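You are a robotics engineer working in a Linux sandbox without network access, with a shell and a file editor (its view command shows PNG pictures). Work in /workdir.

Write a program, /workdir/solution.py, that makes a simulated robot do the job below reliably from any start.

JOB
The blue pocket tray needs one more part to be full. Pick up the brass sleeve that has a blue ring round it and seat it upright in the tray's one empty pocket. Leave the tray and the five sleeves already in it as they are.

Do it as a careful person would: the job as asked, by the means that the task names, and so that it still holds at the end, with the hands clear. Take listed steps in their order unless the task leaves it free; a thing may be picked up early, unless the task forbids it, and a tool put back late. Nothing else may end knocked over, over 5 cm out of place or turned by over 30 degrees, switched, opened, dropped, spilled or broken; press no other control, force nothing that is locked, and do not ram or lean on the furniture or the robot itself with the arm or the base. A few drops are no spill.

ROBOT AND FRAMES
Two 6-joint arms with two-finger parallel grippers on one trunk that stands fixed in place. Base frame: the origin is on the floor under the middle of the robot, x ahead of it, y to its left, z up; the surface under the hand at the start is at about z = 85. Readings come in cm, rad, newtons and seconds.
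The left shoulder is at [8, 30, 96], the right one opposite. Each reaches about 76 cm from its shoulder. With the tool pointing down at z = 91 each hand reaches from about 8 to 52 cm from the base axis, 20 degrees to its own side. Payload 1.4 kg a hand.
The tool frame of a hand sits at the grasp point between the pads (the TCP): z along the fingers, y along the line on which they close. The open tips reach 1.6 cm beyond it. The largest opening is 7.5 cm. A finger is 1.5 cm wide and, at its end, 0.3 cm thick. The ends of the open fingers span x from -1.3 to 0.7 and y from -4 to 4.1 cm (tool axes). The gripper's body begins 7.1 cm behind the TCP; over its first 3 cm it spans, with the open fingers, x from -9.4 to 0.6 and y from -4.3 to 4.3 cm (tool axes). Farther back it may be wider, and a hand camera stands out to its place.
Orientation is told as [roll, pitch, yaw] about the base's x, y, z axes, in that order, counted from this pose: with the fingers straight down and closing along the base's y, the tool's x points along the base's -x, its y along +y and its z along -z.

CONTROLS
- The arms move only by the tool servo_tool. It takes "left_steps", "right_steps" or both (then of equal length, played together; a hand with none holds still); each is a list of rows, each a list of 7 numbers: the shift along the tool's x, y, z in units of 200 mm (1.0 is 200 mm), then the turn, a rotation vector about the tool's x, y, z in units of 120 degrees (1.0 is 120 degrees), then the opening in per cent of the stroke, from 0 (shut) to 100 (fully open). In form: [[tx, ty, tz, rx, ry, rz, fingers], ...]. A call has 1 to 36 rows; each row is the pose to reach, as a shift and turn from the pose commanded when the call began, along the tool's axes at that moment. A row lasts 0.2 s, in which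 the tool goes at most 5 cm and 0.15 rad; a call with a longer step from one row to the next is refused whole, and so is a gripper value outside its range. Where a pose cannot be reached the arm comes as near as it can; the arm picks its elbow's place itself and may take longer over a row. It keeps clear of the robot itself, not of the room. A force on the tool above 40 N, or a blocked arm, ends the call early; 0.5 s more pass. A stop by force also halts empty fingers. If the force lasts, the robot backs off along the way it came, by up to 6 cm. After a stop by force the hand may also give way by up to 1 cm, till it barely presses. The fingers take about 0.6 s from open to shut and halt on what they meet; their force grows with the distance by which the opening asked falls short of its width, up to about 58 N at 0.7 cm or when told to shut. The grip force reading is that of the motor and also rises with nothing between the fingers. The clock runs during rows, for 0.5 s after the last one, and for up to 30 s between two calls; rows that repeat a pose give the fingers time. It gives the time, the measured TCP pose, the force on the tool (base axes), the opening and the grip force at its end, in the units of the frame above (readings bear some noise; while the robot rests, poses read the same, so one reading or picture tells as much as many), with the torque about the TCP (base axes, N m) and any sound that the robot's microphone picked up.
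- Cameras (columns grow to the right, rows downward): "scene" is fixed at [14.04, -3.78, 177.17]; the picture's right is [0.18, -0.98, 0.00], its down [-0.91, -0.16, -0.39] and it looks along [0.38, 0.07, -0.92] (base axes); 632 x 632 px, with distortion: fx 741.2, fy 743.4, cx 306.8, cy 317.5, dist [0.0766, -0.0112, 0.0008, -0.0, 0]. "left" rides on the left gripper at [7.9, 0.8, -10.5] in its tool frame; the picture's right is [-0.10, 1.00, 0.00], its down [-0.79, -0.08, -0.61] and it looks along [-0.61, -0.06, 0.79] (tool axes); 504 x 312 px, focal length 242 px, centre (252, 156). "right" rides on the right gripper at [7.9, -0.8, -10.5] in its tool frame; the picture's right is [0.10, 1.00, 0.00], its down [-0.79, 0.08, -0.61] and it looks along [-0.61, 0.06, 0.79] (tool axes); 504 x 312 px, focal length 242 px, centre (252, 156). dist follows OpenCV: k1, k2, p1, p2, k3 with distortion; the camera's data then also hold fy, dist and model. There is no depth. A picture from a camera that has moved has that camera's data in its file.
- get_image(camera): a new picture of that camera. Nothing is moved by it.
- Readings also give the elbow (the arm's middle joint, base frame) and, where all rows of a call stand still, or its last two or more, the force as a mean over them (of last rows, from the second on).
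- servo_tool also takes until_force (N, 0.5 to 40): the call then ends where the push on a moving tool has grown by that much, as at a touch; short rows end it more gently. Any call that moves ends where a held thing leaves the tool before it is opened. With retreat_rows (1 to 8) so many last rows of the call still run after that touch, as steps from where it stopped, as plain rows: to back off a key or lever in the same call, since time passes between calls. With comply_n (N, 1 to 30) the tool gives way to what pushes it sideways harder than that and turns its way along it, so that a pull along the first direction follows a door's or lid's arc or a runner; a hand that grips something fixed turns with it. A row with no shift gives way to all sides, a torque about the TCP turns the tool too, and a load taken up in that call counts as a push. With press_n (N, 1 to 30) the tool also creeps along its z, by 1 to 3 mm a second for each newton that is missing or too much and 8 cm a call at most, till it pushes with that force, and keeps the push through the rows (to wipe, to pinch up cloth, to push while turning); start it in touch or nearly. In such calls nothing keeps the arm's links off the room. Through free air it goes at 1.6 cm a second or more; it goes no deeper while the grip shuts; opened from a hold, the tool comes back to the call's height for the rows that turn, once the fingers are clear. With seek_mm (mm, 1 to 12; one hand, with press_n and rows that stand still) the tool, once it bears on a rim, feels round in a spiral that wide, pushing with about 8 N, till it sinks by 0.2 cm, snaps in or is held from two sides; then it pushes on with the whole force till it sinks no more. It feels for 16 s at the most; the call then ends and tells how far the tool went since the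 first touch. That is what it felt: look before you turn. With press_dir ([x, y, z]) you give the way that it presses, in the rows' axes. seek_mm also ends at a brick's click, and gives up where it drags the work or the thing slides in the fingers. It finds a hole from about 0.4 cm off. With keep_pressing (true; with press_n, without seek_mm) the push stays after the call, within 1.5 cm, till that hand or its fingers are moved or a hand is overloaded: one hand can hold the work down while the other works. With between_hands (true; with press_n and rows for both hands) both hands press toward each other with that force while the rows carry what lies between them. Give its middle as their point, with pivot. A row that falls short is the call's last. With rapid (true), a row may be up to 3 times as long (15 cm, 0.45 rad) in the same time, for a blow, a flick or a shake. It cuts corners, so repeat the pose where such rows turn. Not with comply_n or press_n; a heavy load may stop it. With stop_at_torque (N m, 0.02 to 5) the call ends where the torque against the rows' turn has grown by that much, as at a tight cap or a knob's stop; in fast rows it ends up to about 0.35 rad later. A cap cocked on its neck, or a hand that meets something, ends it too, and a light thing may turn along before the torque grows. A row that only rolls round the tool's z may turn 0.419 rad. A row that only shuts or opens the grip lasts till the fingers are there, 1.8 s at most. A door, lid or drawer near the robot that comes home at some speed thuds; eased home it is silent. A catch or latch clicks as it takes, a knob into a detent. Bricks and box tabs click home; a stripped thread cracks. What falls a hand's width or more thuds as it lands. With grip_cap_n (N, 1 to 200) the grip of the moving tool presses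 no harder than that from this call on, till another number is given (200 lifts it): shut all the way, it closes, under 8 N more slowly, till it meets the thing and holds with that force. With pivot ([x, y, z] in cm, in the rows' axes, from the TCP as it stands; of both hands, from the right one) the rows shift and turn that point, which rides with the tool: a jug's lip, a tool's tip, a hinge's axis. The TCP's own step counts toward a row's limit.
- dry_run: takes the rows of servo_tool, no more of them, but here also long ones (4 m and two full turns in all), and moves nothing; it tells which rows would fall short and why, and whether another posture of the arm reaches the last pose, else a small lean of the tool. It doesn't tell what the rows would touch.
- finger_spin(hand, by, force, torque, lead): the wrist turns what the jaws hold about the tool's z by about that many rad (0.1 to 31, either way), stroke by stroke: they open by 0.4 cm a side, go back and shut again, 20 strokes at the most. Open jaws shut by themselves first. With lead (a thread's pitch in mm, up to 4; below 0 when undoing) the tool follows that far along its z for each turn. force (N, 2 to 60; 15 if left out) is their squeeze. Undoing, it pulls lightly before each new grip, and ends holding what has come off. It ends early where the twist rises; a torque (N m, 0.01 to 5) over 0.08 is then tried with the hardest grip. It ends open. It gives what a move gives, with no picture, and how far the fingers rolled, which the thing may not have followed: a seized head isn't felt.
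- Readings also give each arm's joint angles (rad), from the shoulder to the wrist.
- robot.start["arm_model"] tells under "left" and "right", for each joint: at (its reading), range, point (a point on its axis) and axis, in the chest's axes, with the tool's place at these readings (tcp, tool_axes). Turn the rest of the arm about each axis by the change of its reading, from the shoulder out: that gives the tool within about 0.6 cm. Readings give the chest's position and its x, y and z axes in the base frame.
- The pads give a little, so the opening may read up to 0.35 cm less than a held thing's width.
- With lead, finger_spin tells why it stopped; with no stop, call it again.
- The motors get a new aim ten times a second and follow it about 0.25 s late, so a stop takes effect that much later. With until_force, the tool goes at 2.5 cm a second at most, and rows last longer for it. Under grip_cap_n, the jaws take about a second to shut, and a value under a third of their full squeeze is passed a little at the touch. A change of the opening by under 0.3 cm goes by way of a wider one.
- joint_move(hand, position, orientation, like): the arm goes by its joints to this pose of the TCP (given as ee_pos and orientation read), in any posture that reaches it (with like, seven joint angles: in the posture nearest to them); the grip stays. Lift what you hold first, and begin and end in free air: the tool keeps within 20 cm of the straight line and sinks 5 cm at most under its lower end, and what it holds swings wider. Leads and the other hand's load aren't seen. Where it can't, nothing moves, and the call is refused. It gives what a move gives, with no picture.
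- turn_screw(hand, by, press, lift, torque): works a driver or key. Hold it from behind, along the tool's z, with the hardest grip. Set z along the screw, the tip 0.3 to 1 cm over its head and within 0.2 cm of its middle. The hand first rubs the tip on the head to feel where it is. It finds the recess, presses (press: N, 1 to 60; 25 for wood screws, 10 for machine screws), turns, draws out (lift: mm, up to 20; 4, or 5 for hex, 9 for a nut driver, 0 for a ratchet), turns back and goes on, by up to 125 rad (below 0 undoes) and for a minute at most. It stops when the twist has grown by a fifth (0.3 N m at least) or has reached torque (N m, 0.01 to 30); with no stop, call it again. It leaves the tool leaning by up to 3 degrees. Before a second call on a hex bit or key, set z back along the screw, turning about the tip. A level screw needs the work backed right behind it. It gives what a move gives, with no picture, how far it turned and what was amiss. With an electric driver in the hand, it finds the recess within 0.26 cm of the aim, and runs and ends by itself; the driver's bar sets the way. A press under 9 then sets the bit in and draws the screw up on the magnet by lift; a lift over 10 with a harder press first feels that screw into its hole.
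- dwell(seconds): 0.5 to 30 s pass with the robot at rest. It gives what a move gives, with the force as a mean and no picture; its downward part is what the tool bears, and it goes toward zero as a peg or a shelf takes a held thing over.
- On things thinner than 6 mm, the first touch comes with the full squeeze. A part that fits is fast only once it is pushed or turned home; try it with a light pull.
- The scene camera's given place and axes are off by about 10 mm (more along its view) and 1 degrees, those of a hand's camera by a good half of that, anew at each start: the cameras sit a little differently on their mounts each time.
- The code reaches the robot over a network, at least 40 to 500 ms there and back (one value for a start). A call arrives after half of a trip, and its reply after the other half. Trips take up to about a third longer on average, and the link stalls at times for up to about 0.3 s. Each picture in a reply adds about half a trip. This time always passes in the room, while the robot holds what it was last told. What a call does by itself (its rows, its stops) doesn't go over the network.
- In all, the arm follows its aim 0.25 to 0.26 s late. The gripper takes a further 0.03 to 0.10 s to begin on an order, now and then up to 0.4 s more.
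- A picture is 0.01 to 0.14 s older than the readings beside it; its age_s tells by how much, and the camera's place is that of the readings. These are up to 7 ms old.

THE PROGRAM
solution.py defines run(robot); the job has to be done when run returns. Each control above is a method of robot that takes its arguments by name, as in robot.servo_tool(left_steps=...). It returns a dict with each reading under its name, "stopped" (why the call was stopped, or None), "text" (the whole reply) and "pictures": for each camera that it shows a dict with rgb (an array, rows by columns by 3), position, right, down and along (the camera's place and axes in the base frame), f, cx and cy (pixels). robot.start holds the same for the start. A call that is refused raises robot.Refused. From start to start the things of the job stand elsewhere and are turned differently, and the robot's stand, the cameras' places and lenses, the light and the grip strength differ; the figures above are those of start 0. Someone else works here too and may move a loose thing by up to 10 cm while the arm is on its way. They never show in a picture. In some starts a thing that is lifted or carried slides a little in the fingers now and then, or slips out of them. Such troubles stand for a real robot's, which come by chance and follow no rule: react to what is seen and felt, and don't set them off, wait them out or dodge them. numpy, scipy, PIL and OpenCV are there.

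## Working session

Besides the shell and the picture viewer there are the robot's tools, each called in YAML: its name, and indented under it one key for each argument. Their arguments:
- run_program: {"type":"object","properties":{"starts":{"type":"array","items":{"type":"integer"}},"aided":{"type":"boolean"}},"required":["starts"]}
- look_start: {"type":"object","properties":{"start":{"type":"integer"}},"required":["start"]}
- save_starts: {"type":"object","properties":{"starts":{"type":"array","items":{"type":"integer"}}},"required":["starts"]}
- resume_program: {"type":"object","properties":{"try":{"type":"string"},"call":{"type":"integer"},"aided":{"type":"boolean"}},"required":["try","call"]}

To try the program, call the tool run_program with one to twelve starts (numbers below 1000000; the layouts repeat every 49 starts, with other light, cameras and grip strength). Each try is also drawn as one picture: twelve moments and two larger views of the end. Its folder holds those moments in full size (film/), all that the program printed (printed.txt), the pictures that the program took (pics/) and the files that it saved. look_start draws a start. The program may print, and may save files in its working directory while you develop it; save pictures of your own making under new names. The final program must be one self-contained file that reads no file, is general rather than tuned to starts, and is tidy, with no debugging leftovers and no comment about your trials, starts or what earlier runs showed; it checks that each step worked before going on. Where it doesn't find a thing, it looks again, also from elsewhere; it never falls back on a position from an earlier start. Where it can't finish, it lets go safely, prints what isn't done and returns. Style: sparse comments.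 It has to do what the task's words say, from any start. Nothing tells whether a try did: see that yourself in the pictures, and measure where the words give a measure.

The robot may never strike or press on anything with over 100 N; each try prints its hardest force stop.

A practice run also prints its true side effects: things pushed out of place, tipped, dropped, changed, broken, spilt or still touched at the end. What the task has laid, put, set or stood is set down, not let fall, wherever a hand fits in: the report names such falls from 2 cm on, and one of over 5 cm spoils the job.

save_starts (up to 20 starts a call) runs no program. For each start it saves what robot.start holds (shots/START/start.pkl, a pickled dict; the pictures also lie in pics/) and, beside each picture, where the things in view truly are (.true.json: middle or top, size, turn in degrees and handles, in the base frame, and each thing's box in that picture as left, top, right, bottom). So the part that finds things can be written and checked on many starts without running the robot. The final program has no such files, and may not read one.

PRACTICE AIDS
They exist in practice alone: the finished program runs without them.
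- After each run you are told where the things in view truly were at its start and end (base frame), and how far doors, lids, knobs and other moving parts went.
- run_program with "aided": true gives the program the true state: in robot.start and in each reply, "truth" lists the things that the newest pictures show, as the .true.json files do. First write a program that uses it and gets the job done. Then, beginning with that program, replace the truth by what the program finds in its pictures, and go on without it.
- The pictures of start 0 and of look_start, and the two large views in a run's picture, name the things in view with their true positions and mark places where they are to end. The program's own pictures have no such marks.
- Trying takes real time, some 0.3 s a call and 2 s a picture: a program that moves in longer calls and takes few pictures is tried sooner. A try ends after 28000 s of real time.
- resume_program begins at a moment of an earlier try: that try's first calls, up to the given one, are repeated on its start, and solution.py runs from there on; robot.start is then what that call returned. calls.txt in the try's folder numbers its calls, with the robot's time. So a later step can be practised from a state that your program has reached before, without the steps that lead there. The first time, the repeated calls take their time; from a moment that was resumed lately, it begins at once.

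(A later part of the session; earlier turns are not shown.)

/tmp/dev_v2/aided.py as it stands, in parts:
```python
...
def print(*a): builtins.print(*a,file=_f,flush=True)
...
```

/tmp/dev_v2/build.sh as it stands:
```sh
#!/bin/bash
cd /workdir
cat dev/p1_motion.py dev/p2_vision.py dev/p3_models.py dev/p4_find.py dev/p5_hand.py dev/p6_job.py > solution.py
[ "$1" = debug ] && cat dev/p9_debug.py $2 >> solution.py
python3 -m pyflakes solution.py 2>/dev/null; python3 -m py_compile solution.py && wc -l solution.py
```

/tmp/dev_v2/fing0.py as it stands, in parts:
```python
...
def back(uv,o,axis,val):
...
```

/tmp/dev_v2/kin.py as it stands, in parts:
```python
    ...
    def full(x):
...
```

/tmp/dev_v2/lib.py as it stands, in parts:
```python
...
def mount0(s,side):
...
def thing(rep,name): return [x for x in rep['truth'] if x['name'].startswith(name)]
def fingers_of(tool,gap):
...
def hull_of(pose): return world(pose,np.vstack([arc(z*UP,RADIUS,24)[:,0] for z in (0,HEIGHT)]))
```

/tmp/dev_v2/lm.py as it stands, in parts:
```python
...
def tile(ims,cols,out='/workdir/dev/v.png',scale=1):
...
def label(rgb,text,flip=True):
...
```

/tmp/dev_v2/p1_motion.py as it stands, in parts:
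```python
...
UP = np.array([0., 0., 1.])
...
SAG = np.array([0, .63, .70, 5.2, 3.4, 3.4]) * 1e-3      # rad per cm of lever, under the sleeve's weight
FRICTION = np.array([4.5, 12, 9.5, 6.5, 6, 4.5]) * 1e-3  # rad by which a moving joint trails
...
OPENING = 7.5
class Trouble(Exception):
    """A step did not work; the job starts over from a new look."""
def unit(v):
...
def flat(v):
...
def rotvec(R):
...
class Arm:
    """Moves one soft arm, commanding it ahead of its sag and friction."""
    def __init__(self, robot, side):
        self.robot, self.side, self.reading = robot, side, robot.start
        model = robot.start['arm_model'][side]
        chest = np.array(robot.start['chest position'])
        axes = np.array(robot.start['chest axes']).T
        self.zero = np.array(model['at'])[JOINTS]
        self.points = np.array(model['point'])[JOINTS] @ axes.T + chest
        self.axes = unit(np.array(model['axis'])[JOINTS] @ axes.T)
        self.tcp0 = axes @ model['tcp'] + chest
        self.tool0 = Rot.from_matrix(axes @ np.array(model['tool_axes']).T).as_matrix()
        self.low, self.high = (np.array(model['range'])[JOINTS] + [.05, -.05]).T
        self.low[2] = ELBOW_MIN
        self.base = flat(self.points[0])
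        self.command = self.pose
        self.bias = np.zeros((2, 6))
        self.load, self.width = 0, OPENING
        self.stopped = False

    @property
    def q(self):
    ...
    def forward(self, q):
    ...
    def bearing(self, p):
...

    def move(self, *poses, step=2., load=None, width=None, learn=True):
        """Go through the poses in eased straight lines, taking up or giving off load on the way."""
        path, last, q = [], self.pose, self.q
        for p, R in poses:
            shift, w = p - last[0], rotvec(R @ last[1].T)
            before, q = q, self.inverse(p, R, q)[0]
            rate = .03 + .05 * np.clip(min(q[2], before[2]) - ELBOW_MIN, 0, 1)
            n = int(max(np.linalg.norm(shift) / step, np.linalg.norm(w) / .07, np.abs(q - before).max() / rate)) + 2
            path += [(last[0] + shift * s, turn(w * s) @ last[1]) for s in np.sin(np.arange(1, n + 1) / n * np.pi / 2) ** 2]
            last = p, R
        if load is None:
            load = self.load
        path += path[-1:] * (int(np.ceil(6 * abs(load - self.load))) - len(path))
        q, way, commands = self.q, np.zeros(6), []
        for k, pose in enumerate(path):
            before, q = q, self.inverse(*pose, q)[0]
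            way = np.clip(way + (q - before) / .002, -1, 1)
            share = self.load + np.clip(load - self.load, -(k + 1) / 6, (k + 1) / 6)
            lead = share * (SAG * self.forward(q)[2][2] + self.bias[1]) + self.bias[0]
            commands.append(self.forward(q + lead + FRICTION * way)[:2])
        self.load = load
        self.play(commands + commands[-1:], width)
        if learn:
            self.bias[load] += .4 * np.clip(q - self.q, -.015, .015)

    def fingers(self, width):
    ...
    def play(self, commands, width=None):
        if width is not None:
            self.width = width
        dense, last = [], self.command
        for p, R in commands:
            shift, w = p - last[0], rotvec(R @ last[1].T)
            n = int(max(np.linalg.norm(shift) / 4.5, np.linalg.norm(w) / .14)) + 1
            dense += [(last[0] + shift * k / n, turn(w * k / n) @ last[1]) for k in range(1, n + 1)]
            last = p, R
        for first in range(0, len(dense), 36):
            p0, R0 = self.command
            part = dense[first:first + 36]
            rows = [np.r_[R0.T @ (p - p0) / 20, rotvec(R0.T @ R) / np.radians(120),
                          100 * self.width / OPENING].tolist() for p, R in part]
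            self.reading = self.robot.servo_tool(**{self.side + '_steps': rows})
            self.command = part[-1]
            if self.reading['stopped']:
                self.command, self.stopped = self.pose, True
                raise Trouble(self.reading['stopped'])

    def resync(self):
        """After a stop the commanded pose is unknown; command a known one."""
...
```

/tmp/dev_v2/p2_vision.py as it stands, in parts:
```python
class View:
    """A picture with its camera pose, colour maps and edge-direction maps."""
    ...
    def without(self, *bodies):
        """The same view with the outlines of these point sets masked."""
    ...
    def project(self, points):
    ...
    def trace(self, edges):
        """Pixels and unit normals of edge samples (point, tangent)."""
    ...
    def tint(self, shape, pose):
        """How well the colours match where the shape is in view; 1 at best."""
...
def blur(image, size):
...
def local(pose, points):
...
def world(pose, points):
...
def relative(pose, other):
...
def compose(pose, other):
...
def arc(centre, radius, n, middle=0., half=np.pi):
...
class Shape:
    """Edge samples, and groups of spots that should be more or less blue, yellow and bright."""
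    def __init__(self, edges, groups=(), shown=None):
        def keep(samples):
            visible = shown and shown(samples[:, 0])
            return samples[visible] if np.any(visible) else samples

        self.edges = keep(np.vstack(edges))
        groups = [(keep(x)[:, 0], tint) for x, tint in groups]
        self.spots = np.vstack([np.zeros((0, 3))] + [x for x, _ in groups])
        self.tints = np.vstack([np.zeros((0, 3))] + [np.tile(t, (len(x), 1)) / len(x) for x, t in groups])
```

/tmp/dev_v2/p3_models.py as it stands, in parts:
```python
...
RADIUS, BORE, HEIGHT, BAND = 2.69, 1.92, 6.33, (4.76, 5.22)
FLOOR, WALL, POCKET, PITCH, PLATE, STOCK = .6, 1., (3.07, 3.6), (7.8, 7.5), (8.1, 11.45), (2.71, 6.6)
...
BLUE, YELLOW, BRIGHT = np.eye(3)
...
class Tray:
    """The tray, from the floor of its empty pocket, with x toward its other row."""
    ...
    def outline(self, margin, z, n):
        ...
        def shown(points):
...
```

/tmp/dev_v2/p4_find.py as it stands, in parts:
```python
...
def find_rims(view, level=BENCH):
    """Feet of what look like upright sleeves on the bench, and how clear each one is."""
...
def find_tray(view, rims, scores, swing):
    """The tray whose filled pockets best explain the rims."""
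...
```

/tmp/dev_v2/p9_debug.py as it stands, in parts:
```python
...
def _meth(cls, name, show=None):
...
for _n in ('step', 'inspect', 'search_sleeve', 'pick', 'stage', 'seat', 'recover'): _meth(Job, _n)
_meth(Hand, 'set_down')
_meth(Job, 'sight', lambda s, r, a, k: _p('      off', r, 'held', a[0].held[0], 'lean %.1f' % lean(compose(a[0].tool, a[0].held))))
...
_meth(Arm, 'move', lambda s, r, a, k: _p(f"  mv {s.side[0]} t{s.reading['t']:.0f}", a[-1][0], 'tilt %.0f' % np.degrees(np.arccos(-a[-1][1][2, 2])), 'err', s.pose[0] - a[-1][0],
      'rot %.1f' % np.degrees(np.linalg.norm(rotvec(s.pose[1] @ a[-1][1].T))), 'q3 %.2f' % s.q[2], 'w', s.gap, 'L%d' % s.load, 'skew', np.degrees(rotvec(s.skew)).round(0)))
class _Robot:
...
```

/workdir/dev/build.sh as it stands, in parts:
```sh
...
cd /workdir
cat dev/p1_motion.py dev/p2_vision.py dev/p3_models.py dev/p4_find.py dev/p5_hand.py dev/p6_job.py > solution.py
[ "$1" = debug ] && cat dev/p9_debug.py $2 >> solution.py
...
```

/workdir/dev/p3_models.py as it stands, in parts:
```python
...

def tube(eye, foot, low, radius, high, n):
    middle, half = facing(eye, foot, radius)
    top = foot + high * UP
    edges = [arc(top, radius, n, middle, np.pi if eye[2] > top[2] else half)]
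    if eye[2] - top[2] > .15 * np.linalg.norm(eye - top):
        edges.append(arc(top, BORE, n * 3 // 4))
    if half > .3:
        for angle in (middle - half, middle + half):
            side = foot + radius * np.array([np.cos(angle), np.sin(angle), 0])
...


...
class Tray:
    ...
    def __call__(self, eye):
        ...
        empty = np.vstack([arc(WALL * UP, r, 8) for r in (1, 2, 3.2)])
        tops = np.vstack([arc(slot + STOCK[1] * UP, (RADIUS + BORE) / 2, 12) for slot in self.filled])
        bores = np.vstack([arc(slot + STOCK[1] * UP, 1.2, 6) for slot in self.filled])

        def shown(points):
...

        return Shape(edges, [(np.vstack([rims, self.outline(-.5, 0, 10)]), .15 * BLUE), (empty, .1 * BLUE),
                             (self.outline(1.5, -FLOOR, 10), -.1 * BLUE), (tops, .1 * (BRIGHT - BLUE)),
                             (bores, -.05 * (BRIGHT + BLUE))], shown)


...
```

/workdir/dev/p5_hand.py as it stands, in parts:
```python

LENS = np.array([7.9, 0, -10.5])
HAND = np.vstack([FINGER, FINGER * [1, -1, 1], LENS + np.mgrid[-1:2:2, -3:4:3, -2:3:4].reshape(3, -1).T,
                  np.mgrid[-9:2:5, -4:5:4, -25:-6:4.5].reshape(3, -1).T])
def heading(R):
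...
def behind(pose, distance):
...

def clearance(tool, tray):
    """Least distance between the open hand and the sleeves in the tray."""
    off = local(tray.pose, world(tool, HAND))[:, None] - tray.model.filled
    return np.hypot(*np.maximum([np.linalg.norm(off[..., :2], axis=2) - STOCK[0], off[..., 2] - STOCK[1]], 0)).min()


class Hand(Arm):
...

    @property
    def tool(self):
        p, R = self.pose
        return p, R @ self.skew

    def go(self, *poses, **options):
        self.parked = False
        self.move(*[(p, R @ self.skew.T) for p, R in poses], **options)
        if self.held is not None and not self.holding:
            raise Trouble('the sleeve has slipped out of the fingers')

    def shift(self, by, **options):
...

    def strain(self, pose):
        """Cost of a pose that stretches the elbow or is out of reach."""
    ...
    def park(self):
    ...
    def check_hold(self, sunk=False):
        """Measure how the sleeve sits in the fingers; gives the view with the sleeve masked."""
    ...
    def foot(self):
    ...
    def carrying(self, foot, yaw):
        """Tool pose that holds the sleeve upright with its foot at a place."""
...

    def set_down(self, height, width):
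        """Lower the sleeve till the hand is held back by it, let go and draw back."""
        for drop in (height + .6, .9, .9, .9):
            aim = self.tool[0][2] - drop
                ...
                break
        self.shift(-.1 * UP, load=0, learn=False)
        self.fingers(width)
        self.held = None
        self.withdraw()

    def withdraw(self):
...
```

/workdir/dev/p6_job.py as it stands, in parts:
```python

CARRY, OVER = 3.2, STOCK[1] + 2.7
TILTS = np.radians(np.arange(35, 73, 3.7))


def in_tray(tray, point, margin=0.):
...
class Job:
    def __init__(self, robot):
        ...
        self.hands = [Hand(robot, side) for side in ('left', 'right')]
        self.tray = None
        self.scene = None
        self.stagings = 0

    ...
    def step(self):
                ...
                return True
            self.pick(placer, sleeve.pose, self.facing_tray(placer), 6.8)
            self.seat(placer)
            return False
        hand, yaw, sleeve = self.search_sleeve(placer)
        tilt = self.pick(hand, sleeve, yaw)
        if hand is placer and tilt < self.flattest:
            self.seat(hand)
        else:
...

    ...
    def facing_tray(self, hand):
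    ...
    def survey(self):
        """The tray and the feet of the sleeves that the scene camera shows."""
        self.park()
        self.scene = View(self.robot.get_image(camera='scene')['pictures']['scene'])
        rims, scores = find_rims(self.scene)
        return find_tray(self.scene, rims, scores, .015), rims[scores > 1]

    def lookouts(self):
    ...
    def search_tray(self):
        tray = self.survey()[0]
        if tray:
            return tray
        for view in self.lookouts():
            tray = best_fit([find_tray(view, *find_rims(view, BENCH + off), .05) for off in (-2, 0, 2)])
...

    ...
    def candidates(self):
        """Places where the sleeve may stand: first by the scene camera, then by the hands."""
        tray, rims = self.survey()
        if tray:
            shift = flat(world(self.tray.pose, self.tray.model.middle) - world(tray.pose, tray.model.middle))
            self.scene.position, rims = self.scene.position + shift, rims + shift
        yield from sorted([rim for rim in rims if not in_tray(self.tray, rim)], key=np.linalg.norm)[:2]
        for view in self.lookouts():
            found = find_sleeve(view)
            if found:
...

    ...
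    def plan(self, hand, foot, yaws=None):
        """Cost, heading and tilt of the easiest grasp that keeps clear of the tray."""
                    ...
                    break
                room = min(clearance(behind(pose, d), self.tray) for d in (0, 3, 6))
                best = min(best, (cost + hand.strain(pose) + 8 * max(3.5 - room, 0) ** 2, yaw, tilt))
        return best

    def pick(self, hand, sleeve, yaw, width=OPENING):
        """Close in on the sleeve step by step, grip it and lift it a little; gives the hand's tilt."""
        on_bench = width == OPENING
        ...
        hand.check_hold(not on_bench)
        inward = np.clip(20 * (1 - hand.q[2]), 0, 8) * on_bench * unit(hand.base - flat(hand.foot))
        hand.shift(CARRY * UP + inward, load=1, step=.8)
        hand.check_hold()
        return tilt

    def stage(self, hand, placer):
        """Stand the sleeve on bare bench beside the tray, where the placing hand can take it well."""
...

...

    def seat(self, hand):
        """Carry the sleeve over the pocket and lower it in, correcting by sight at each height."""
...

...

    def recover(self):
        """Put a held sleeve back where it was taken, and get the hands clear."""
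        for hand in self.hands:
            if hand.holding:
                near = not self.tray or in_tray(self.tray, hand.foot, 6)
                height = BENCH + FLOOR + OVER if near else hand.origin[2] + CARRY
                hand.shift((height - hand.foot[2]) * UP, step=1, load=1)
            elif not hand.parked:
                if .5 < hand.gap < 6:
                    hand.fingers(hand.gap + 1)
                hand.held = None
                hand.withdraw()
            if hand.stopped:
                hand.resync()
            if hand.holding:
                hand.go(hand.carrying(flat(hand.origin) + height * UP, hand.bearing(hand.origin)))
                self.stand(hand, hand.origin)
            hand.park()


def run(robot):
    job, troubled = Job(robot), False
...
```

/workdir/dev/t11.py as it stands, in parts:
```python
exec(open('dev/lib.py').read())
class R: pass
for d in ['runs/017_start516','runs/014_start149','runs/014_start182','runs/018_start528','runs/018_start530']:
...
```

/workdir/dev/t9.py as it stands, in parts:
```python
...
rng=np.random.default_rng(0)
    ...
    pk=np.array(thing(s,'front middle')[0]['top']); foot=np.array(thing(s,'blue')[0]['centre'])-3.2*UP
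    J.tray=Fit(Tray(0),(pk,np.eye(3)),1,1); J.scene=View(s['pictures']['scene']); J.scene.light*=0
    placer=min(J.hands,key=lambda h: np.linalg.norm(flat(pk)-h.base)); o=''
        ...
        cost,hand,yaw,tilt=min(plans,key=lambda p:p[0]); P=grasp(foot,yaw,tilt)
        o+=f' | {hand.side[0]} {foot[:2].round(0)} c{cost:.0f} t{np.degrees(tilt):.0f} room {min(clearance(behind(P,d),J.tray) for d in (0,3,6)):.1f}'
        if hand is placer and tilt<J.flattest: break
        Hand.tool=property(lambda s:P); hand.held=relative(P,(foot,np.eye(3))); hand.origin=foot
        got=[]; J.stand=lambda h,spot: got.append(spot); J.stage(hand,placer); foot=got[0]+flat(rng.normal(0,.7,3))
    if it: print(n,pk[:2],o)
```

```bash
cd /workdir; cat > dev/t12.py <<'E'
exec(open('dev/lib.py').read())
import re
class R: pass
out=[]
for d in sorted(glob.glob('runs/01[4-8]*')):
    start,LOG=pickle.load(open(d+'/log.pkl','rb')); r=R(); r.start=start; rows=[]
    T=open(d+'/trace.txt').read().split('\n'); foot=None
    for i,l in enumerate(T):
        m=re.match(r'  mv (.) t\d+ \[(.*?)\] tilt (\d+) err \[(.*?)\] rot (\S+) .* L(\d) skew \[(.*?)\]',l)
        if 'track_sleeve [' in l and last[6]=='0': foot=float(l.split('[')[1].split(']')[0].split()[2])
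        if not m: continue
        last=m
        if m[6]=='1' and i+1<len(T) and '#' in T[i+1]:
            k=int(T[i+1].split('#')[1].split()[0]); e=LOG[k]; a=Arm(r,e['cam']); a.reading=e['reading']; J=a.forward(a.q)[2]; g=SAG*J[2]
            ez=float(m[4].split()[2]); sk=float(m[7].split()[1])
            rows.append((np.linalg.norm(J[3:]@g)+np.radians(sk)-np.sign(ez)*np.radians(float(m[5])), np.linalg.norm(J[:3]@g)-ez+foot-85, k,int(m[3]),sk,foot-85,ez))
    if rows: out.append((max(rows),max(rows,key=lambda x:x[1]),d[5:]))
for a,b,d in sorted(out)[-8:]: print(d,'rot',np.round(a,3))
for a,b,d in sorted(out,key=lambda x:x[1][1])[-8:]: print(d,'pos',np.round(b,3))
import collections
sk=collections.Counter()
for d in sorted(glob.glob('runs/01[4-8]*')):
    L={}
    for m in re.finditer(r'  mv (.) .* L1 skew \[(.*?)\]',open(d+'/trace.txt').read()): L.setdefault(m[1],float(m[2].split()[1]))
    for v in L.values(): sk[int(v)]+=1
print(sorted(sk.items()))
E
sed -i 's/^class R: pass/class R: pass\nlast=[0]*6+["0"]/' dev/t12.py; python3 dev/t12.py
```

```text
015_start496 rot [ 0.22  7.71  9.   57.    3.    1.4  -0.55]
015_start493 rot [ 0.22  7.27 10.   56.    3.    1.31 -0.75]
016_start511 rot [ 0.22  6.88  9.   50.    4.    1.29 -0.32]
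016_start505 rot [ 0.23  6.59  9.   44.    5.    1.52 -0.56]
014_start149 rot [ 0.23  9.16  9.   74.    1.    1.01 -1.42]
015_start498 rot [ 0.25  5.94  9.   43.    7.    1.93  0.  ]
014_start182 rot [ 0.25  9.52  9.   75.    2.    1.08 -1.67]
015_start497 rot [ 0.25  8.17 10.   59.    4.    1.43 -0.9 ]
018_start536 pos [ 0.16  7.43  9.   59.   -2.   -0.18 -1.53]
017_start516 pos [ 0.17  7.43  9.   70.   -2.   -0.31 -1.2 ]
016_start513 pos [ 0.2   7.59  9.   61.   -0.    0.02 -1.38]
015_start496 pos [ 0.22  7.71  9.   57.    3.    1.4  -0.55]
015_start493 pos [ 0.22  7.76  9.   56.    3.    1.31 -0.71]
015_start497 pos [ 0.25  8.17 10.   59.    4.    1.43 -0.9 ]
014_start149 pos [ 0.23  9.16  9.   74.    1.    1.01 -1.42]
014_start182 pos [ 0.25  9.52  9.   75.    2.    1.08 -1.67]
[(-5, 1), (-4, 3), (-3, 6), (-2, 14), (-1, 3), (0, 11), (1, 9), (2, 11), (3, 7), (4, 7), (5, 1), (6, 1), (7, 1)]
```

```bash
cd /workdir; cat > dev/t13.py <<'E'
exec(open('dev/lib.py').read())
import json
# bench front edge relative to the pocket, from the scene picture, and sizes of things nearby
ims=[]
for n in (38,27,0,15,26,40):
    s=pickle.load(open(f'shots/{n}/start.pkl','rb')); s['truth']=json.load(open(f'shots/{n}/pics/000_scene.true.json'))['things']
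    v=View(s['pictures']['scene']); T=find_tray(v,*find_rims(v),.015)
    g=np.mgrid[22:-14:-.125,20:-40:-.125].transpose(1,2,0); P=world(T.pose,np.dstack([g,np.full(g.shape[:2],-FLOOR)]))
    im=cv2.remap(s['pictures']['scene']['rgb'],v.project(P).astype('f4'),None,cv2.INTER_LINEAR).copy()
    for x in (0,-4,-8): im[int((22-x)*8),::4]=(255,0,0)
    for y in (-16,-20,-24): im[::4,int((20-y)*8)]=(255,255,0)
    ims.append(label(im,str(n),False))
tile(ims,3)
print([ (x['name'],x.get('size')) for x in s['truth']])
E
python3 dev/t13.py
```

```text
[('blue-ringed brass sleeve', [5.3, 5.3, 6.4]), ('front middle pocket', [5.9, 5.9]), ('turned brass sleeve', [5.3, 5.3, 6.7]), ('pocket tray', [23.0, 16.0, 1.6]), ('turned brass sleeve', [5.3, 5.3, 6.7]), ('turned brass sleeve', [5.3, 5.3, 6.7]), ('turned brass sleeve', [5.3, 5.3, 6.7]), ('turned brass sleeve', [5.3, 5.3, 6.7]), ('cleaning cloth', None), ('parts scale tare button', None)]
```

View /workdir/dev/v.png

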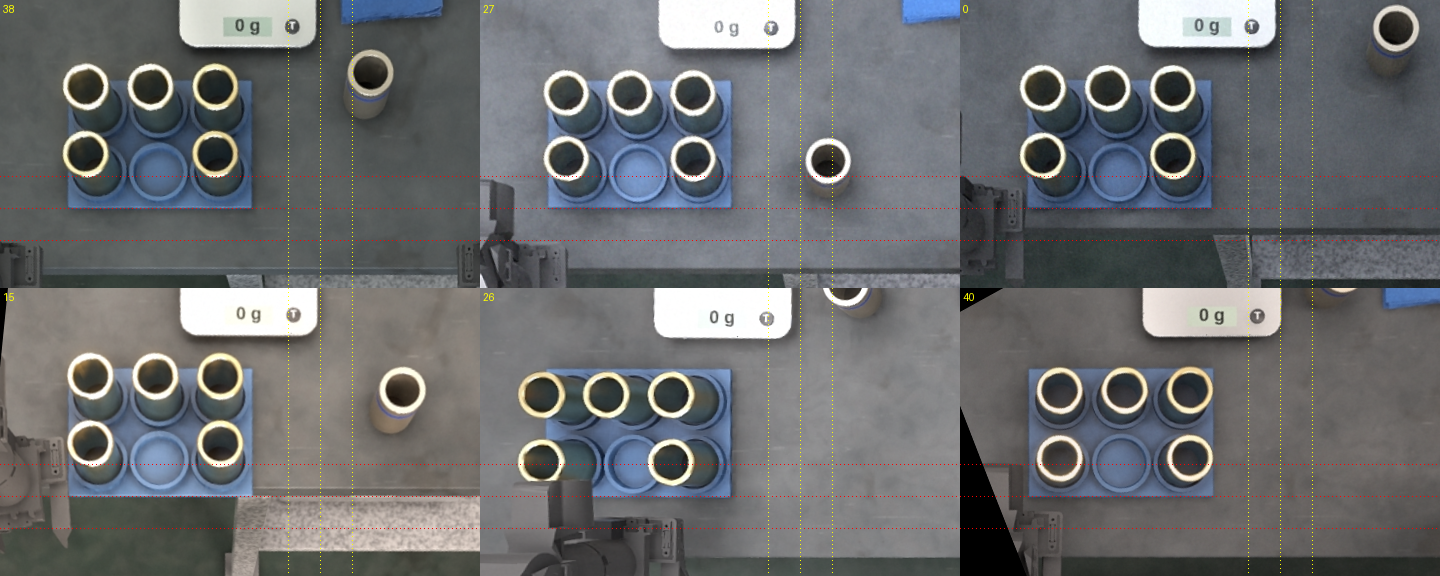

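```bash
cd /workdir; cat > dev/t14.py <<'E'
exec(open('dev/lib.py').read())
import json,os
from multiprocessing import Pool
def one(n):
    s=pickle.load(open(f'shots/{n}/start.pkl','rb')); s['truth']=json.load(open(f'shots/{n}/pics/000_scene.true.json'))['things']
    v=View(s['pictures']['scene']); T=find_tray(v,*find_rims(v),.015)
    if not T: return f'{n} none'
    pk=thing(s,'front middle')[0]['top']
    xs=np.arange(4,-14,-.25); g=np.stack(np.meshgrid(xs,-np.arange(14,28,.5),[-FLOOR],indexing='ij'),-1)[:,:,0]
    L=np.median(cv2.remap(v.light,v.project(world(T.pose,g)).astype('f4'),None,cv2.INTER_LINEAR),1)
    d=np.abs(L[3:]-L[:-3]); k=np.argmax(np.r_[d>.06,True]); e=xs[k+1]
    return f'{n}:{pk[0]+e:.1f}({e:.0f}|{d[:max(k-3,1)].max():.2f}/{d[k:k+6].max() if k<len(d) else 0:.2f})'
with Pool(4) as p: print('  '.join(p.map(one,sorted(map(int,os.listdir('shots'))))))
E
python3 dev/t14.py
```

```text
0:39.0(-6|0.02/0.38)  1:55.6(0|0.05/0.08)  2:49.1(-11|0.02/0.81)  3:44.1(-11|0.03/0.38)  4:44.1(-11|0.02/0.34)  5:44.1(-8|0.02/0.48)  6:43.9(-11|0.03/0.46)  7:48.9(-11|0.04/0.47)  8:44.1(-11|0.02/0.39)  9:49.9(-0|0.02/0.10)  10:49.2(-2|0.02/0.44)  11:62.4(2|0.05/0.13)  12:55.6(0|0.01/0.08)  13:43.9(-11|0.02/0.48)  14:55.9(1|0.05/0.12)  15:38.8(-3|0.02/0.34)  16:49.0(-8|0.02/0.25)  17:43.9(-11|0.05/0.22)  18:44.1(-11|0.02/0.21)  19:49.1(-11|0.03/0.17)  20:43.9(-11|0.03/0.28)  21:44.4(-11|0.02/0.54)  22:51.9(-3|0.04/0.08)  23:43.9(-11|0.02/0.38)  24:48.9(-3|0.03/0.26)  25:43.9(-11|0.02/0.18)  26:44.1(-11|0.04/0.45)  27:59.6(-0|0.06/0.16)  28:51.4(1|0.06/0.09)  29:57.6(2|0.01/0.11)  30:43.9(-11|0.02/0.31)  31:39.1(-11|0.03/0.54)  32:38.9(-11|0.03/0.55)  33:43.9(-11|0.06/0.42)  34:44.1(-11|0.02/0.34)  35:49.1(-11|0.02/0.58)  36:39.1(-11|0.04/0.17)  37:43.9(-11|0.05/0.37)  38:49.1(-11|0.03/0.29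)  39:48.6(-2|0.05/0.07)  40:44.1(-11|0.02/0.62)  41:57.4(2|0.04/0.07)  42:53.9(-1|0.04/0.10)  43:49.1(-11|0.02/0.50)  44:49.2(-4|0.02/0.64)  45:44.1(-11|0.03/0.37)  46:48.9(-8|0.02/0.23)  47:43.9(-11|0.04/0.53)  48:38.9(-11|0.03/0.39)  49:39.0(-6|0.02/0.26)  50:44.1(-11|0.04/0.38)  51:48.9(-11|0.02/0.60)  75:43.9(-11|0.03/0.36)  84:48.9(-11|0.02/0.26)  100:49.1(-11|0.02/0.60)  133:49.1(-11|0.02/0.31)  1002:43.9(-11|0.05/0.69)  5035:43.9(-11|0.04/0.30)  20026:44.1(-11|0.02/0.20)  300016:49.1(-11|0.03/0.34)
```

```bash
cd /workdir; python3 - <<'E'
s=open('dev/t14.py').read()
a=s.index("    xs=np.arange"); b=s.index("with Pool")
s=s[:a]+"""    grid=np.mgrid[2:-14:-.25,-13:-33:-.25,-FLOOR:0].T[0]
    L=cv2.blur(cv2.remap(v.light,v.project(world(T.pose,grid)).astype('f4'),None,cv2.INTER_LINEAR),(1,7))
    steps=np.abs(L[:,3:]-L[:,:-3])>.08; steps[:,-1]=True
    e=grid[0,int(np.median(steps.argmax(1)))+1,0]
    return f'{n}:{pk[0]+e:.1f}'
"""+s[b:]
open('dev/t14.py','w').write(s)
E
python3 dev/t14.py
```

```text
0:39.0  1:44.1  2:49.1  3:44.1  4:43.9  5:44.1  6:43.9  7:48.9  8:44.1  9:38.9  10:49.0  11:48.9  12:44.1  13:43.9  14:44.1  15:38.8  16:49.0  17:43.9  18:44.1  19:49.1  20:44.1  21:43.9  22:44.1  23:43.9  24:48.9  25:43.9  26:44.1  27:49.1  28:38.9  29:44.1  30:43.9  31:38.9  32:38.9  33:44.1  34:44.1  35:49.1  36:38.9  37:44.1  38:48.6  39:39.1  40:44.1  41:43.9  42:44.1  43:49.1  44:49.0  45:43.9  46:48.9  47:43.9  48:38.9  49:39.0  50:44.1  51:48.9  75:43.9  84:48.9  100:49.1  133:48.9  1002:54.1  5035:44.1  20026:44.1  300016:49.1
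```

```bash
cd /workdir; python3 - <<'E'
def sub(p,*pairs):
    s=open(p).read()
    for a,b in pairs:
        assert s.count(a)==1,(p,a,s.count(a))
        s=s.replace(a,b)
    open(p,'w').write(s)

sub('dev/p1_motion.py',
("def move(self, *poses, step=2., load=None, width=None, learn=True):","def move(self, *poses, step=2., load=None, width=None, learn=True, relax=False):"),
("""        self.load = load
        self.play(commands + commands[-1:], width)
""","""        commands.append(commands[-1])
        if relax:       # once there, friction bears a part of the load
            way[1:4] = np.maximum(way[1:4], .3)
            commands += [self.forward(q + lead + FRICTION * way)[:2]] * 2
        self.load = load
        self.play(commands, width)
"""))

sub('dev/p2_vision.py',
("""        def keep(samples):
            visible = shown and shown(samples[:, 0])
            return samples[visible] if np.any(visible) else samples

        self.edges = keep(np.vstack(edges))
        groups = [(keep(x)[:, 0], tint) for x, tint in groups]
""","""        self.edges = np.vstack(edges)
        if shown:
            visible = shown(self.edges[:, 0])
            self.edges = self.edges[visible | ~visible.any()]
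            groups = [(x[shown(x[:, 0])], tint) for x, tint in groups]
        groups = [(x[:, 0], tint) for x, tint in groups if len(x)]
"""))

sub('dev/p3_models.py',
("""        tops = np.vstack([arc(slot + STOCK[1] * UP, (RADIUS + BORE) / 2, 12) for slot in self.filled])
        bores = np.vstack([arc(slot + STOCK[1] * UP, 1.2, 6) for slot in self.filled])
""","""        groups = [(np.vstack([rims, self.outline(-.5, 0, 10)]), .15 * BLUE), (empty, .1 * BLUE),
                  (self.outline(1.5, -FLOOR, 10), -.1 * BLUE)]
        if looks_down(eye, self.middle + STOCK[1] * UP):
            tops = np.vstack([arc(slot + STOCK[1] * UP, (RADIUS + BORE) / 2, 12) for slot in self.filled])
            bores = np.vstack([arc(slot + STOCK[1] * UP, 1.2, 6) for slot in self.filled])
            groups += [(tops, .1 * (BRIGHT - BLUE)), (bores, -.05 * (BRIGHT + BLUE))]
        else:
            flanks = np.vstack([arc(slot + z * UP, STOCK[0], 12) for slot in self.filled for z in (4, 5.5)])
            groups.append((flanks, .1 * (YELLOW - BLUE)))
"""),
("""        return Shape(edges, [(np.vstack([rims, self.outline(-.5, 0, 10)]), .15 * BLUE), (empty, .1 * BLUE),
                             (self.outline(1.5, -FLOOR, 10), -.1 * BLUE), (tops, .1 * (BRIGHT - BLUE)),
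                             (bores, -.05 * (BRIGHT + BLUE))], shown)
""","""        return Shape(edges, groups, shown)
"""),
("""def tube(eye,""","""def looks_down(eye, point):
    return eye[2] - point[2] > .15 * np.linalg.norm(eye - point)


def tube(eye,"""),
("    if eye[2] - top[2] > .15 * np.linalg.norm(eye - top):\n","    if looks_down(eye, top):\n"))

sub('dev/p5_hand.py',
("""LENS = np.array([7.9, 0, -10.5])
""","""CARRY, OVER = 3.2, STOCK[1] + 2.7
YIELD_MAX = .235        # rad; a hand that lags its command much more counts as blocked
LENS = np.array([7.9, 0, -10.5])
"""),
("""    def go(self, *poses, **options):
        self.parked = False
        self.move(*[(p, R @ self.skew.T) for p, R in poses], **options)
""","""    @property
    def deflection(self):
        \"\"\"Angle by which the hand lags its command under the sleeve's whole weight.\"\"\"
        _, R, J = self.forward(self.q)
        return np.linalg.norm(J[3:] @ (SAG * J[2]) - R @ rotvec(self.skew))

    def go(self, *poses, **options):
        self.parked = False
        relax = self.holding and self.deflection > YIELD_MAX - .03
        self.move(*[(p, R @ self.skew.T) for p, R in poses], relax=relax, **options)
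"""),
("""    def set_down(self, height, width):
""","""    def inward(self):
        \"\"\"Shift that bends a stretched elbow.\"\"\"
        return np.clip(20 * (1 - self.q[2]), 0, 8) * unit(self.base - flat(self.foot))

    def lift(self, aside=0):
        self.shift(CARRY * UP + aside, load=1, step=.8)
        self.check_hold()

    def stand(self, spot):
        yaw = self.bearing(spot)
        self.go(self.carrying(spot + CARRY * UP, yaw))
        with suppress(Trouble):
            self.check_hold()
        self.go(self.carrying(spot + 1.3 * UP, yaw), step=.8)
        self.set_down(self.foot[2] - spot[2], OPENING)

    def slide(self, spot):
        \"\"\"Draw the sleeve along the bench, which bears most of its weight.\"\"\"
        for place in (self.foot + self.inward(), (self.foot + self.inward() + spot) / 2, spot):
            self.go(self.carrying(flat(place) + self.foot[2] * UP, self.bearing(place)), step=.8, load=.25, learn=False)
            self.check_hold()
        self.release(OPENING)

    def set_down(self, height, width):
"""),
("""        \"\"\"Lower the sleeve till the hand is held back by it, let go and draw back.\"\"\"
""","""        \"\"\"Lower the sleeve till the hand is held back by it, and let go.\"\"\"
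"""),
("""                break
        self.shift(-.1 * UP, load=0, learn=False)
""","""                break
        self.release(width)

    def release(self, width):
        self.shift(-.1 * UP, load=0, learn=False)
"""))

s=open('dev/p6_job.py').read()
a=s.index("    def stage("); b=s.index("    def seat(")
s=s[:a]+'''    def brightness(self, points):
        """What the scene camera shows at a grid of bench points, given from the pocket."""
        view, tray = self.scene
        return cv2.remap(view.light, view.project(world(tray.pose, points)).astype('f4'), None, cv2.INTER_LINEAR)

    def front_edge(self, side):
        """Where the bench ends, beside the tray and counted from the pocket."""
        grid = np.mgrid[2:-14:-.25, 13:33:.25, -FLOOR:0].T[0] * [1, side, 1] + [0, self.tray.model.middle[1], 0]
        light = cv2.blur(self.brightness(grid), (1, 7))
        steps = np.abs(light[:, 3:] - light[:, :-3]) > .08
        steps[:, -1] = True
        return min(grid[0, int(np.median(steps.argmax(1))) + 1, 0], -3)

    def spare_spot(self, hand, placer):
        """Bare bench beside the tray, where the placing hand can take the sleeve well."""
        tray, options = self.tray, []
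        sleeve = local(tray.pose, hand.foot)
        side = np.sign(sleeve[1])
        edge = self.front_edge(side)
        spots = np.array([[edge + x, tray.model.middle[1] + side * y, -FLOOR]
                          for x in (6, 8, 11, 14) for y in (18, 20, 23, 26)])
        rings = np.array([arc(spot, 4.5, 24)[:, 0] for spot in spots])
        light = self.brightness(rings)
        cluttered = (np.abs(light - np.median(light)) > .35) & (np.linalg.norm((rings - sleeve)[..., :2], axis=2) > 7.5)
        for spot, margin, clutter in zip(world(tray.pose, spots), spots[:, 0] - edge, cluttered.sum(1)):
            spot[2] = hand.origin[2]
            pose = hand.carrying(spot, hand.bearing(spot))
            cost = self.plan(placer, spot, [placer.bearing(spot)])[0] + hand.strain(pose) + crowding([pose], tray)
            options.append((cost + 10 * clutter - min(margin, 8), spot))
        return min(options, key=lambda option: option[0])[1]

    def stage(self, hand, placer):
        """Stand the sleeve nearer, for a new grip."""
        spot = self.spare_spot(hand, placer)
        if hand.deflection < YIELD_MAX and not hand.blocked:
            hand.lift(hand.inward())
            hand.stand(spot)
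        else:
            hand.slide(spot)
        self.stagings += 1

'''+s[b:]
a=s.index("    def recover("); b=s.index("def run(")
s=s[:a]+'''    def recover(self):
        """Stand a held sleeve on the bench, and get the hands clear."""
        for hand in self.hands:
            if hand.holding and in_tray(self.tray, hand.foot, 5):
                high = (hand.origin[2] + FLOOR + OVER) * UP
                hand.go(hand.carrying(flat(hand.foot) + high, heading(hand.tool[1])), step=1, load=1)
                hand.go(hand.carrying(flat(hand.origin) + high, hand.bearing(hand.origin)))
                hand.stand(hand.origin)
            elif hand.holding:
                hand.set_down(max(hand.foot[2] - hand.origin[2], 0), OPENING)
            elif not hand.parked:
                hand.held, hand.load = None, 0
                if .5 < hand.gap < 6:
                    hand.fingers(hand.gap + 1)
                hand.withdraw()
            if hand.stopped:
                hand.resync()
            hand.park()


'''+s[b:]
open('dev/p6_job.py','w').write(s)
sub('dev/p6_job.py',
("CARRY, OVER = 3.2, STOCK[1] + 2.7\n",""),
("""            self.pick(placer, sleeve.pose, self.facing_tray(placer), 6.8)
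""","""            self.pick(placer, sleeve.pose, self.facing_tray(placer), 6.8)
            placer.lift()
"""),
("""        if hand is placer and tilt < self.flattest:
""","""        if hand is placer and tilt < self.flattest and (self.stagings or hand.deflection < YIELD_MAX + .02):
            hand.lift(hand.inward())
"""),
("""        self.scene = View(self.robot.get_image(camera='scene')['pictures']['scene'])
        rims, scores = find_rims(self.scene)
        return find_tray(self.scene, rims, scores, .015), rims[scores > 1]
""","""        view = View(self.robot.get_image(camera='scene')['pictures']['scene'])
        rims, scores = find_rims(view)
        tray = find_tray(view, rims, scores, .015)
        self.scene = view, tray or self.tray
        return tray, rims[scores > 1]
"""),
("""            shift = flat(world(self.tray.pose, self.tray.model.middle) - world(tray.pose, tray.model.middle))
            self.scene.position, rims = self.scene.position + shift, rims + shift
""","""            shift = flat(world(self.tray.pose, self.tray.model.middle) - world(tray.pose, tray.model.middle))
            if np.linalg.norm(shift) > 5:
                raise Trouble('the tray has been moved')
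            rims = rims + shift
"""),
("""                room = min(clearance(behind(pose, d), self.tray) for d in (0, 3, 6))
                best = min(best, (cost + hand.strain(pose) + 8 * max(3.5 - room, 0) ** 2, yaw, tilt))
""","""                cost += hand.strain(pose) + crowding([behind(pose, d) for d in (0, 3, 6)], self.tray)
                best = min(best, (cost, yaw, tilt))
"""),
("""step by step, grip it and lift it a little; gives""","""step by step and grip it; gives"""),
("""        inward = np.clip(20 * (1 - hand.q[2]), 0, 8) * on_bench * unit(hand.base - flat(hand.foot))
        hand.shift(CARRY * UP + inward, load=1, step=.8)
        hand.check_hold()
""",""))
sub('dev/p5_hand.py',
("""def clearance(tool, tray):
    \"\"\"Least distance between the open hand and the sleeves in the tray.\"\"\"
    off = local(tray.pose, world(tool, HAND))[:, None] - tray.model.filled
    return np.hypot(*np.maximum([np.linalg.norm(off[..., :2], axis=2) - STOCK[0], off[..., 2] - STOCK[1]], 0)).min()
""","""def crowding(tools, tray):
    \"\"\"Cost of tool poses that bring the open hand close to the sleeves in the tray.\"\"\"
    off = local(tray.pose, np.vstack([world(tool, HAND) for tool in tools]))[:, None] - tray.model.filled
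    room = np.hypot(*np.maximum([np.linalg.norm(off[..., :2], axis=2) - STOCK[0], off[..., 2] - STOCK[1]], 0))
    return 8 * max(3.5 - room.min(), 0) ** 2
"""))
sub('dev/p1_motion.py',
("        self.stopped = False\n","        self.stopped = self.blocked = False\n"),
("""                self.command, self.stopped = self.pose, True
""","""                self.command, self.stopped = self.pose, True
                self.blocked |= 'blocked' in self.reading['stopped']
"""))
E
grep -n "scene" dev/p6_job.py
cat > dev/t15.py <<'E'
exec(open('dev/lib.py').read())
from multiprocessing import Pool
def one(d):
    start,LOG=pickle.load(open(d+'/log.pkl','rb')); out=[]; last=None
    for k,e in enumerate(LOG[:70]):
        for name,cam,r in e['fits']:
            if name!='track_tray': continue
            s=e['cam']; gap=e['reading'][s+'_grip_width']
            if r is None or gap<6:
                v=View(e['pic'],cam); tool=compose(cam,relative(mount0(start,s),(np.zeros(3),np.eye(3))))
                v=v.without(*fingers_of(tool,gap)); F=[f for f in e['fits'] if f[0]=='track_sleeve' and f[2]]
                if gap<6 and F: v=v.without(hull_of(F[0][2][0]))
                if r: out.append((k,r[1],r[2],v.tint(Tray(0)(local(r[0],v.position)),r[0])))
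                else:
                    f=fit(v,Tray(0),last,.4,.02,.01); print(d[5:],k,'was None ->','%.2f %.2f'%(f.share,f.tint),f.pose[0]-last[0])
            if r: last=r[0]
    return out
with Pool(4) as p: o=np.array(sum(p.map(one,sorted(glob.glob('runs/01[678]*'))),[]))
print(len(o),'old tint pct',np.percentile(o[:,2],[0,5,50]),'new',np.percentile(o[:,3],[0,5,50]))
E
python3 dev/t15.py
```

```text
15:        self.scene = None
55:        """The tray and the feet of the sleeves that the scene camera shows."""
57:        view = View(self.robot.get_image(camera='scene')['pictures']['scene'])
60:        self.scene = view, tray or self.tray
101:        """Places where the sleeve may stand: first by the scene camera, then by the hands."""
176:        """What the scene camera shows at a grid of bench points, given from the pocket."""
177:        view, tray = self.scene
018_start528 41 was None -> 0.58 0.87 [0.72 0.33 0.09]
018_start528 56 was None -> 0.82 0.64 [ 0.07  0.25 -0.05]
018_start577 44 was None -> 0.91 0.75 [ 0.03  0.09 -0.02]
018_start577 60 was None -> 0.88 0.71 [ 0.   -0.02  0.03]
161 old tint pct [0.54 0.66 0.92] new [0.78 0.82 0.92]
```

```bash
cd /workdir; cat > dev/sub.py <<'E'
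def sub(p,*pairs):
    s=open(p).read()
    for a,b in pairs:
        assert s.count(a)==1,(p,a,s.count(a))
        s=s.replace(a,b)
    open(p,'w').write(s)
E
python3 - <<'E'
exec(open('dev/sub.py').read())
sub('dev/p6_job.py',
("""            shift = flat(world(self.tray.pose, self.tray.model.middle) - world(tray.pose, tray.model.middle))
            if np.linalg.norm(shift) > 5:
                raise Trouble('the tray has been moved')
            rims = rims + shift
""","""            if before and np.linalg.norm(flat(tray.pose[0] - before.pose[0])) > 1.5:
                raise Trouble('the tray has been moved')
            rims = rims + flat(world(self.tray.pose, self.tray.model.middle) - world(tray.pose, tray.model.middle))
"""),
("""        tray, rims = self.survey()
""","""        before = self.scene_tray
        rims = self.survey()
        tray = self.scene_tray
"""),
("""        self.tray = None
        self.scene = None
""","""        self.tray = self.scene = self.scene_tray = None
"""),
("""        \"\"\"The tray and the feet of the sleeves that the scene camera shows.\"\"\"
""","""        \"\"\"Look for the tray with the scene camera; gives the feet of the sleeves that it shows.\"\"\"
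"""),
("""        view = View(self.robot.get_image(camera='scene')['pictures']['scene'])
        rims, scores = find_rims(view)
        tray = find_tray(view, rims, scores, .015)
        self.scene = view, tray or self.tray
        return tray, rims[scores > 1]
""","""        self.scene = View(self.robot.get_image(camera='scene')['pictures']['scene'])
        rims, scores = find_rims(self.scene)
        self.scene_tray = find_tray(self.scene, rims, scores, .015)
        return rims[scores > 1]
"""),
("""        tray = self.survey()[0]
        if tray:
            return tray
""","""        self.survey()
        if self.scene_tray:
            return self.scene_tray
"""),
("""        view, tray = self.scene
        return cv2.remap(view.light, view.project(world(tray.pose, points)).astype('f4'), None, cv2.INTER_LINEAR)
""","""        pixels = self.scene.project(world((self.scene_tray or self.tray).pose, points))
        return cv2.remap(self.scene.light, pixels.astype('f4'), None, cv2.INTER_LINEAR)
"""))
s=open('dev/t9.py').read()
s=s.replace("J.scene.light*=0","J.scene_tray=find_tray(J.scene,*find_rims(J.scene),.015)")
s=s.replace("room {min(clearance(behind(P,d),J.tray) for d in (0,3,6)):.1f}","crowd {crowding([behind(P,d) for d in (0,3,6)],J.tray):.0f}")
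s=s.replace("got=[]; J.stand=lambda h,spot: got.append(spot); J.stage(hand,placer); foot=got[0]+flat(rng.normal(0,.7,3))","foot=J.spare_spot(hand,placer)+flat(rng.normal(0,.7,3)); J.stagings+=1")
open('dev/t9.py','w').write(s)
s=open('dev/p9_debug.py').read()
s=s.replace("_meth(Hand, 'set_down')","for _n in ('set_down', 'slide', 'lift'): _meth(Hand, _n)")
s=s.replace("'L%d' % s.load,","'L%d' % s.load, 'd%.3f' % s.deflection,")
open('dev/p9_debug.py','w').write(s)
E
python3 dev/t9.py; dev/build.sh debug
```

```text
0 [45. 15.]  | r [ 60. -18.] c0 t35 crowd 0 | l [ 47. -11.] c-50 t35 crowd 0
2 [60.1 27.9]  | r [75. -1.] c72 t72 crowd 0 | l [57. 10.] c-50 t35 crowd 0
3 [55.1 20.1]  | r [65.  2.] c21 t54 crowd 0 | l [53.  1.] c-48 t35 crowd 2
4 [55.1 15.4]  | r [ 58. -20.] c0 t35 crowd 0 | l [51. -5.] c-50 t35 crowd 0
5 [51.9 15. ]  | r [ 67. -12.] c12 t46 crowd 0 | l [51. -5.] c-50 t35 crowd 0
6 [55.1 21.9]  | r [68. -3.] c22 t57 crowd 0 | l [54. -1.] c-50 t35 crowd 0
7 [60.1 24.5]  | r [67. -0.] c22 t57 crowd 0 | l [57.  5.] c-50 t35 crowd 0
10 [51.5 20. ]  | r [61. -2.] c8 t42 crowd 0 | l [55. -0.] c-50 t35 crowd 0
11 [60.1 21.2]  | r [61. -3.] c7 t42 crowd 0 | l [57.  1.] c-48 t35 crowd 0
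13 [55.1 30.3]  | l [66.  1.] c19 t54 crowd 0 | l [51. 12.] c-50 t35 crowd 0
16 [56.5 15. ]  | r [ 72. -11.] c23 t57 crowd 0 | l [54. -5.] c-46 t39 crowd 0
17 [55.1 14.7]  | r [ 61. -11.] c0 t35 crowd 0 | l [52. -5.] c-50 t35 crowd 0
18 [55.1 22.2]  | r [66. -3.] c18 t50 crowd 0 | l [55. -1.] c-50 t35 crowd 0
19 [60.1 19.8]  | r [67.  2.] c25 t57 crowd 0 | l [56.  1.] c-50 t35 crowd 0
23 [55.1 21.6]  | r [70. -5.] c24 t57 crowd 0 | l [53. -1.] c-50 t35 crowd 0
24 [52.1 15. ]  | r [ 52. -16.] c0 t35 crowd 0 | l [55. -4.] c-39 t35 crowd 7
25 [55.1 18.8]  | r [ 59. -15.] c0 t35 crowd 0 | l [53. -3.] c-50 t35 crowd 0
26 [55.1 34. ]  | l [76.  7.] c42 t72 crowd 0 | l [54. 14.] c-50 t35 crowd 0
27 [60.1 16.8]  | r [60. -7.] c2 t35 crowd 0 | l [54. -1.] c-50 t35 crowd 0
30 [55.1 30. ]  | l [65.  2.] c16 t50 crowd 0 | l [58.  3.] c-48 t35 crowd 0
32 [50.1 25. ]  | r [58. -8.] c0 t35 crowd 0 | l [53. -2.] c-50 t35 crowd 0
34 [55.1 18.8]  | r [ 71. -15.] c18 t54 crowd 0 | l [52. -1.] c-50 t35 crowd 0
35 [60.1 26.9]  | l [76.  2.] c100 t72 crowd 0 | l [58.  5.] c-50 t35 crowd 0
38 [60.1 11.6]  | r [ 70. -14.] c18 t54 crowd 0 | l [53. -6.] c-46 t39 crowd 0
40 [55.1 16.4]  | r [77. -9.] c43 t72 crowd 0 | l [53. -4.] c-50 t35 crowd 0
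43 [60.1 24. ]  | r [68. -6.] c18 t54 crowd 0 | l [56.  4.] c-50 t35 crowd 0
44 [53.5 15. ]  | r [ 64. -11.] c7 t42 crowd 0 | l [55. -4.] c-31 t39 crowd 6
45 [55.1 15.2]  | r [ 63. -20.] c0 t35 crowd 0 | l [51. -5.] c-50 t35 crowd 0
46 [56.4 20. ]  | r [ 72. -11.] c24 t57 crowd 0 | l [54.  0.] c-50 t35 crowd 0
1091 solution.py
```

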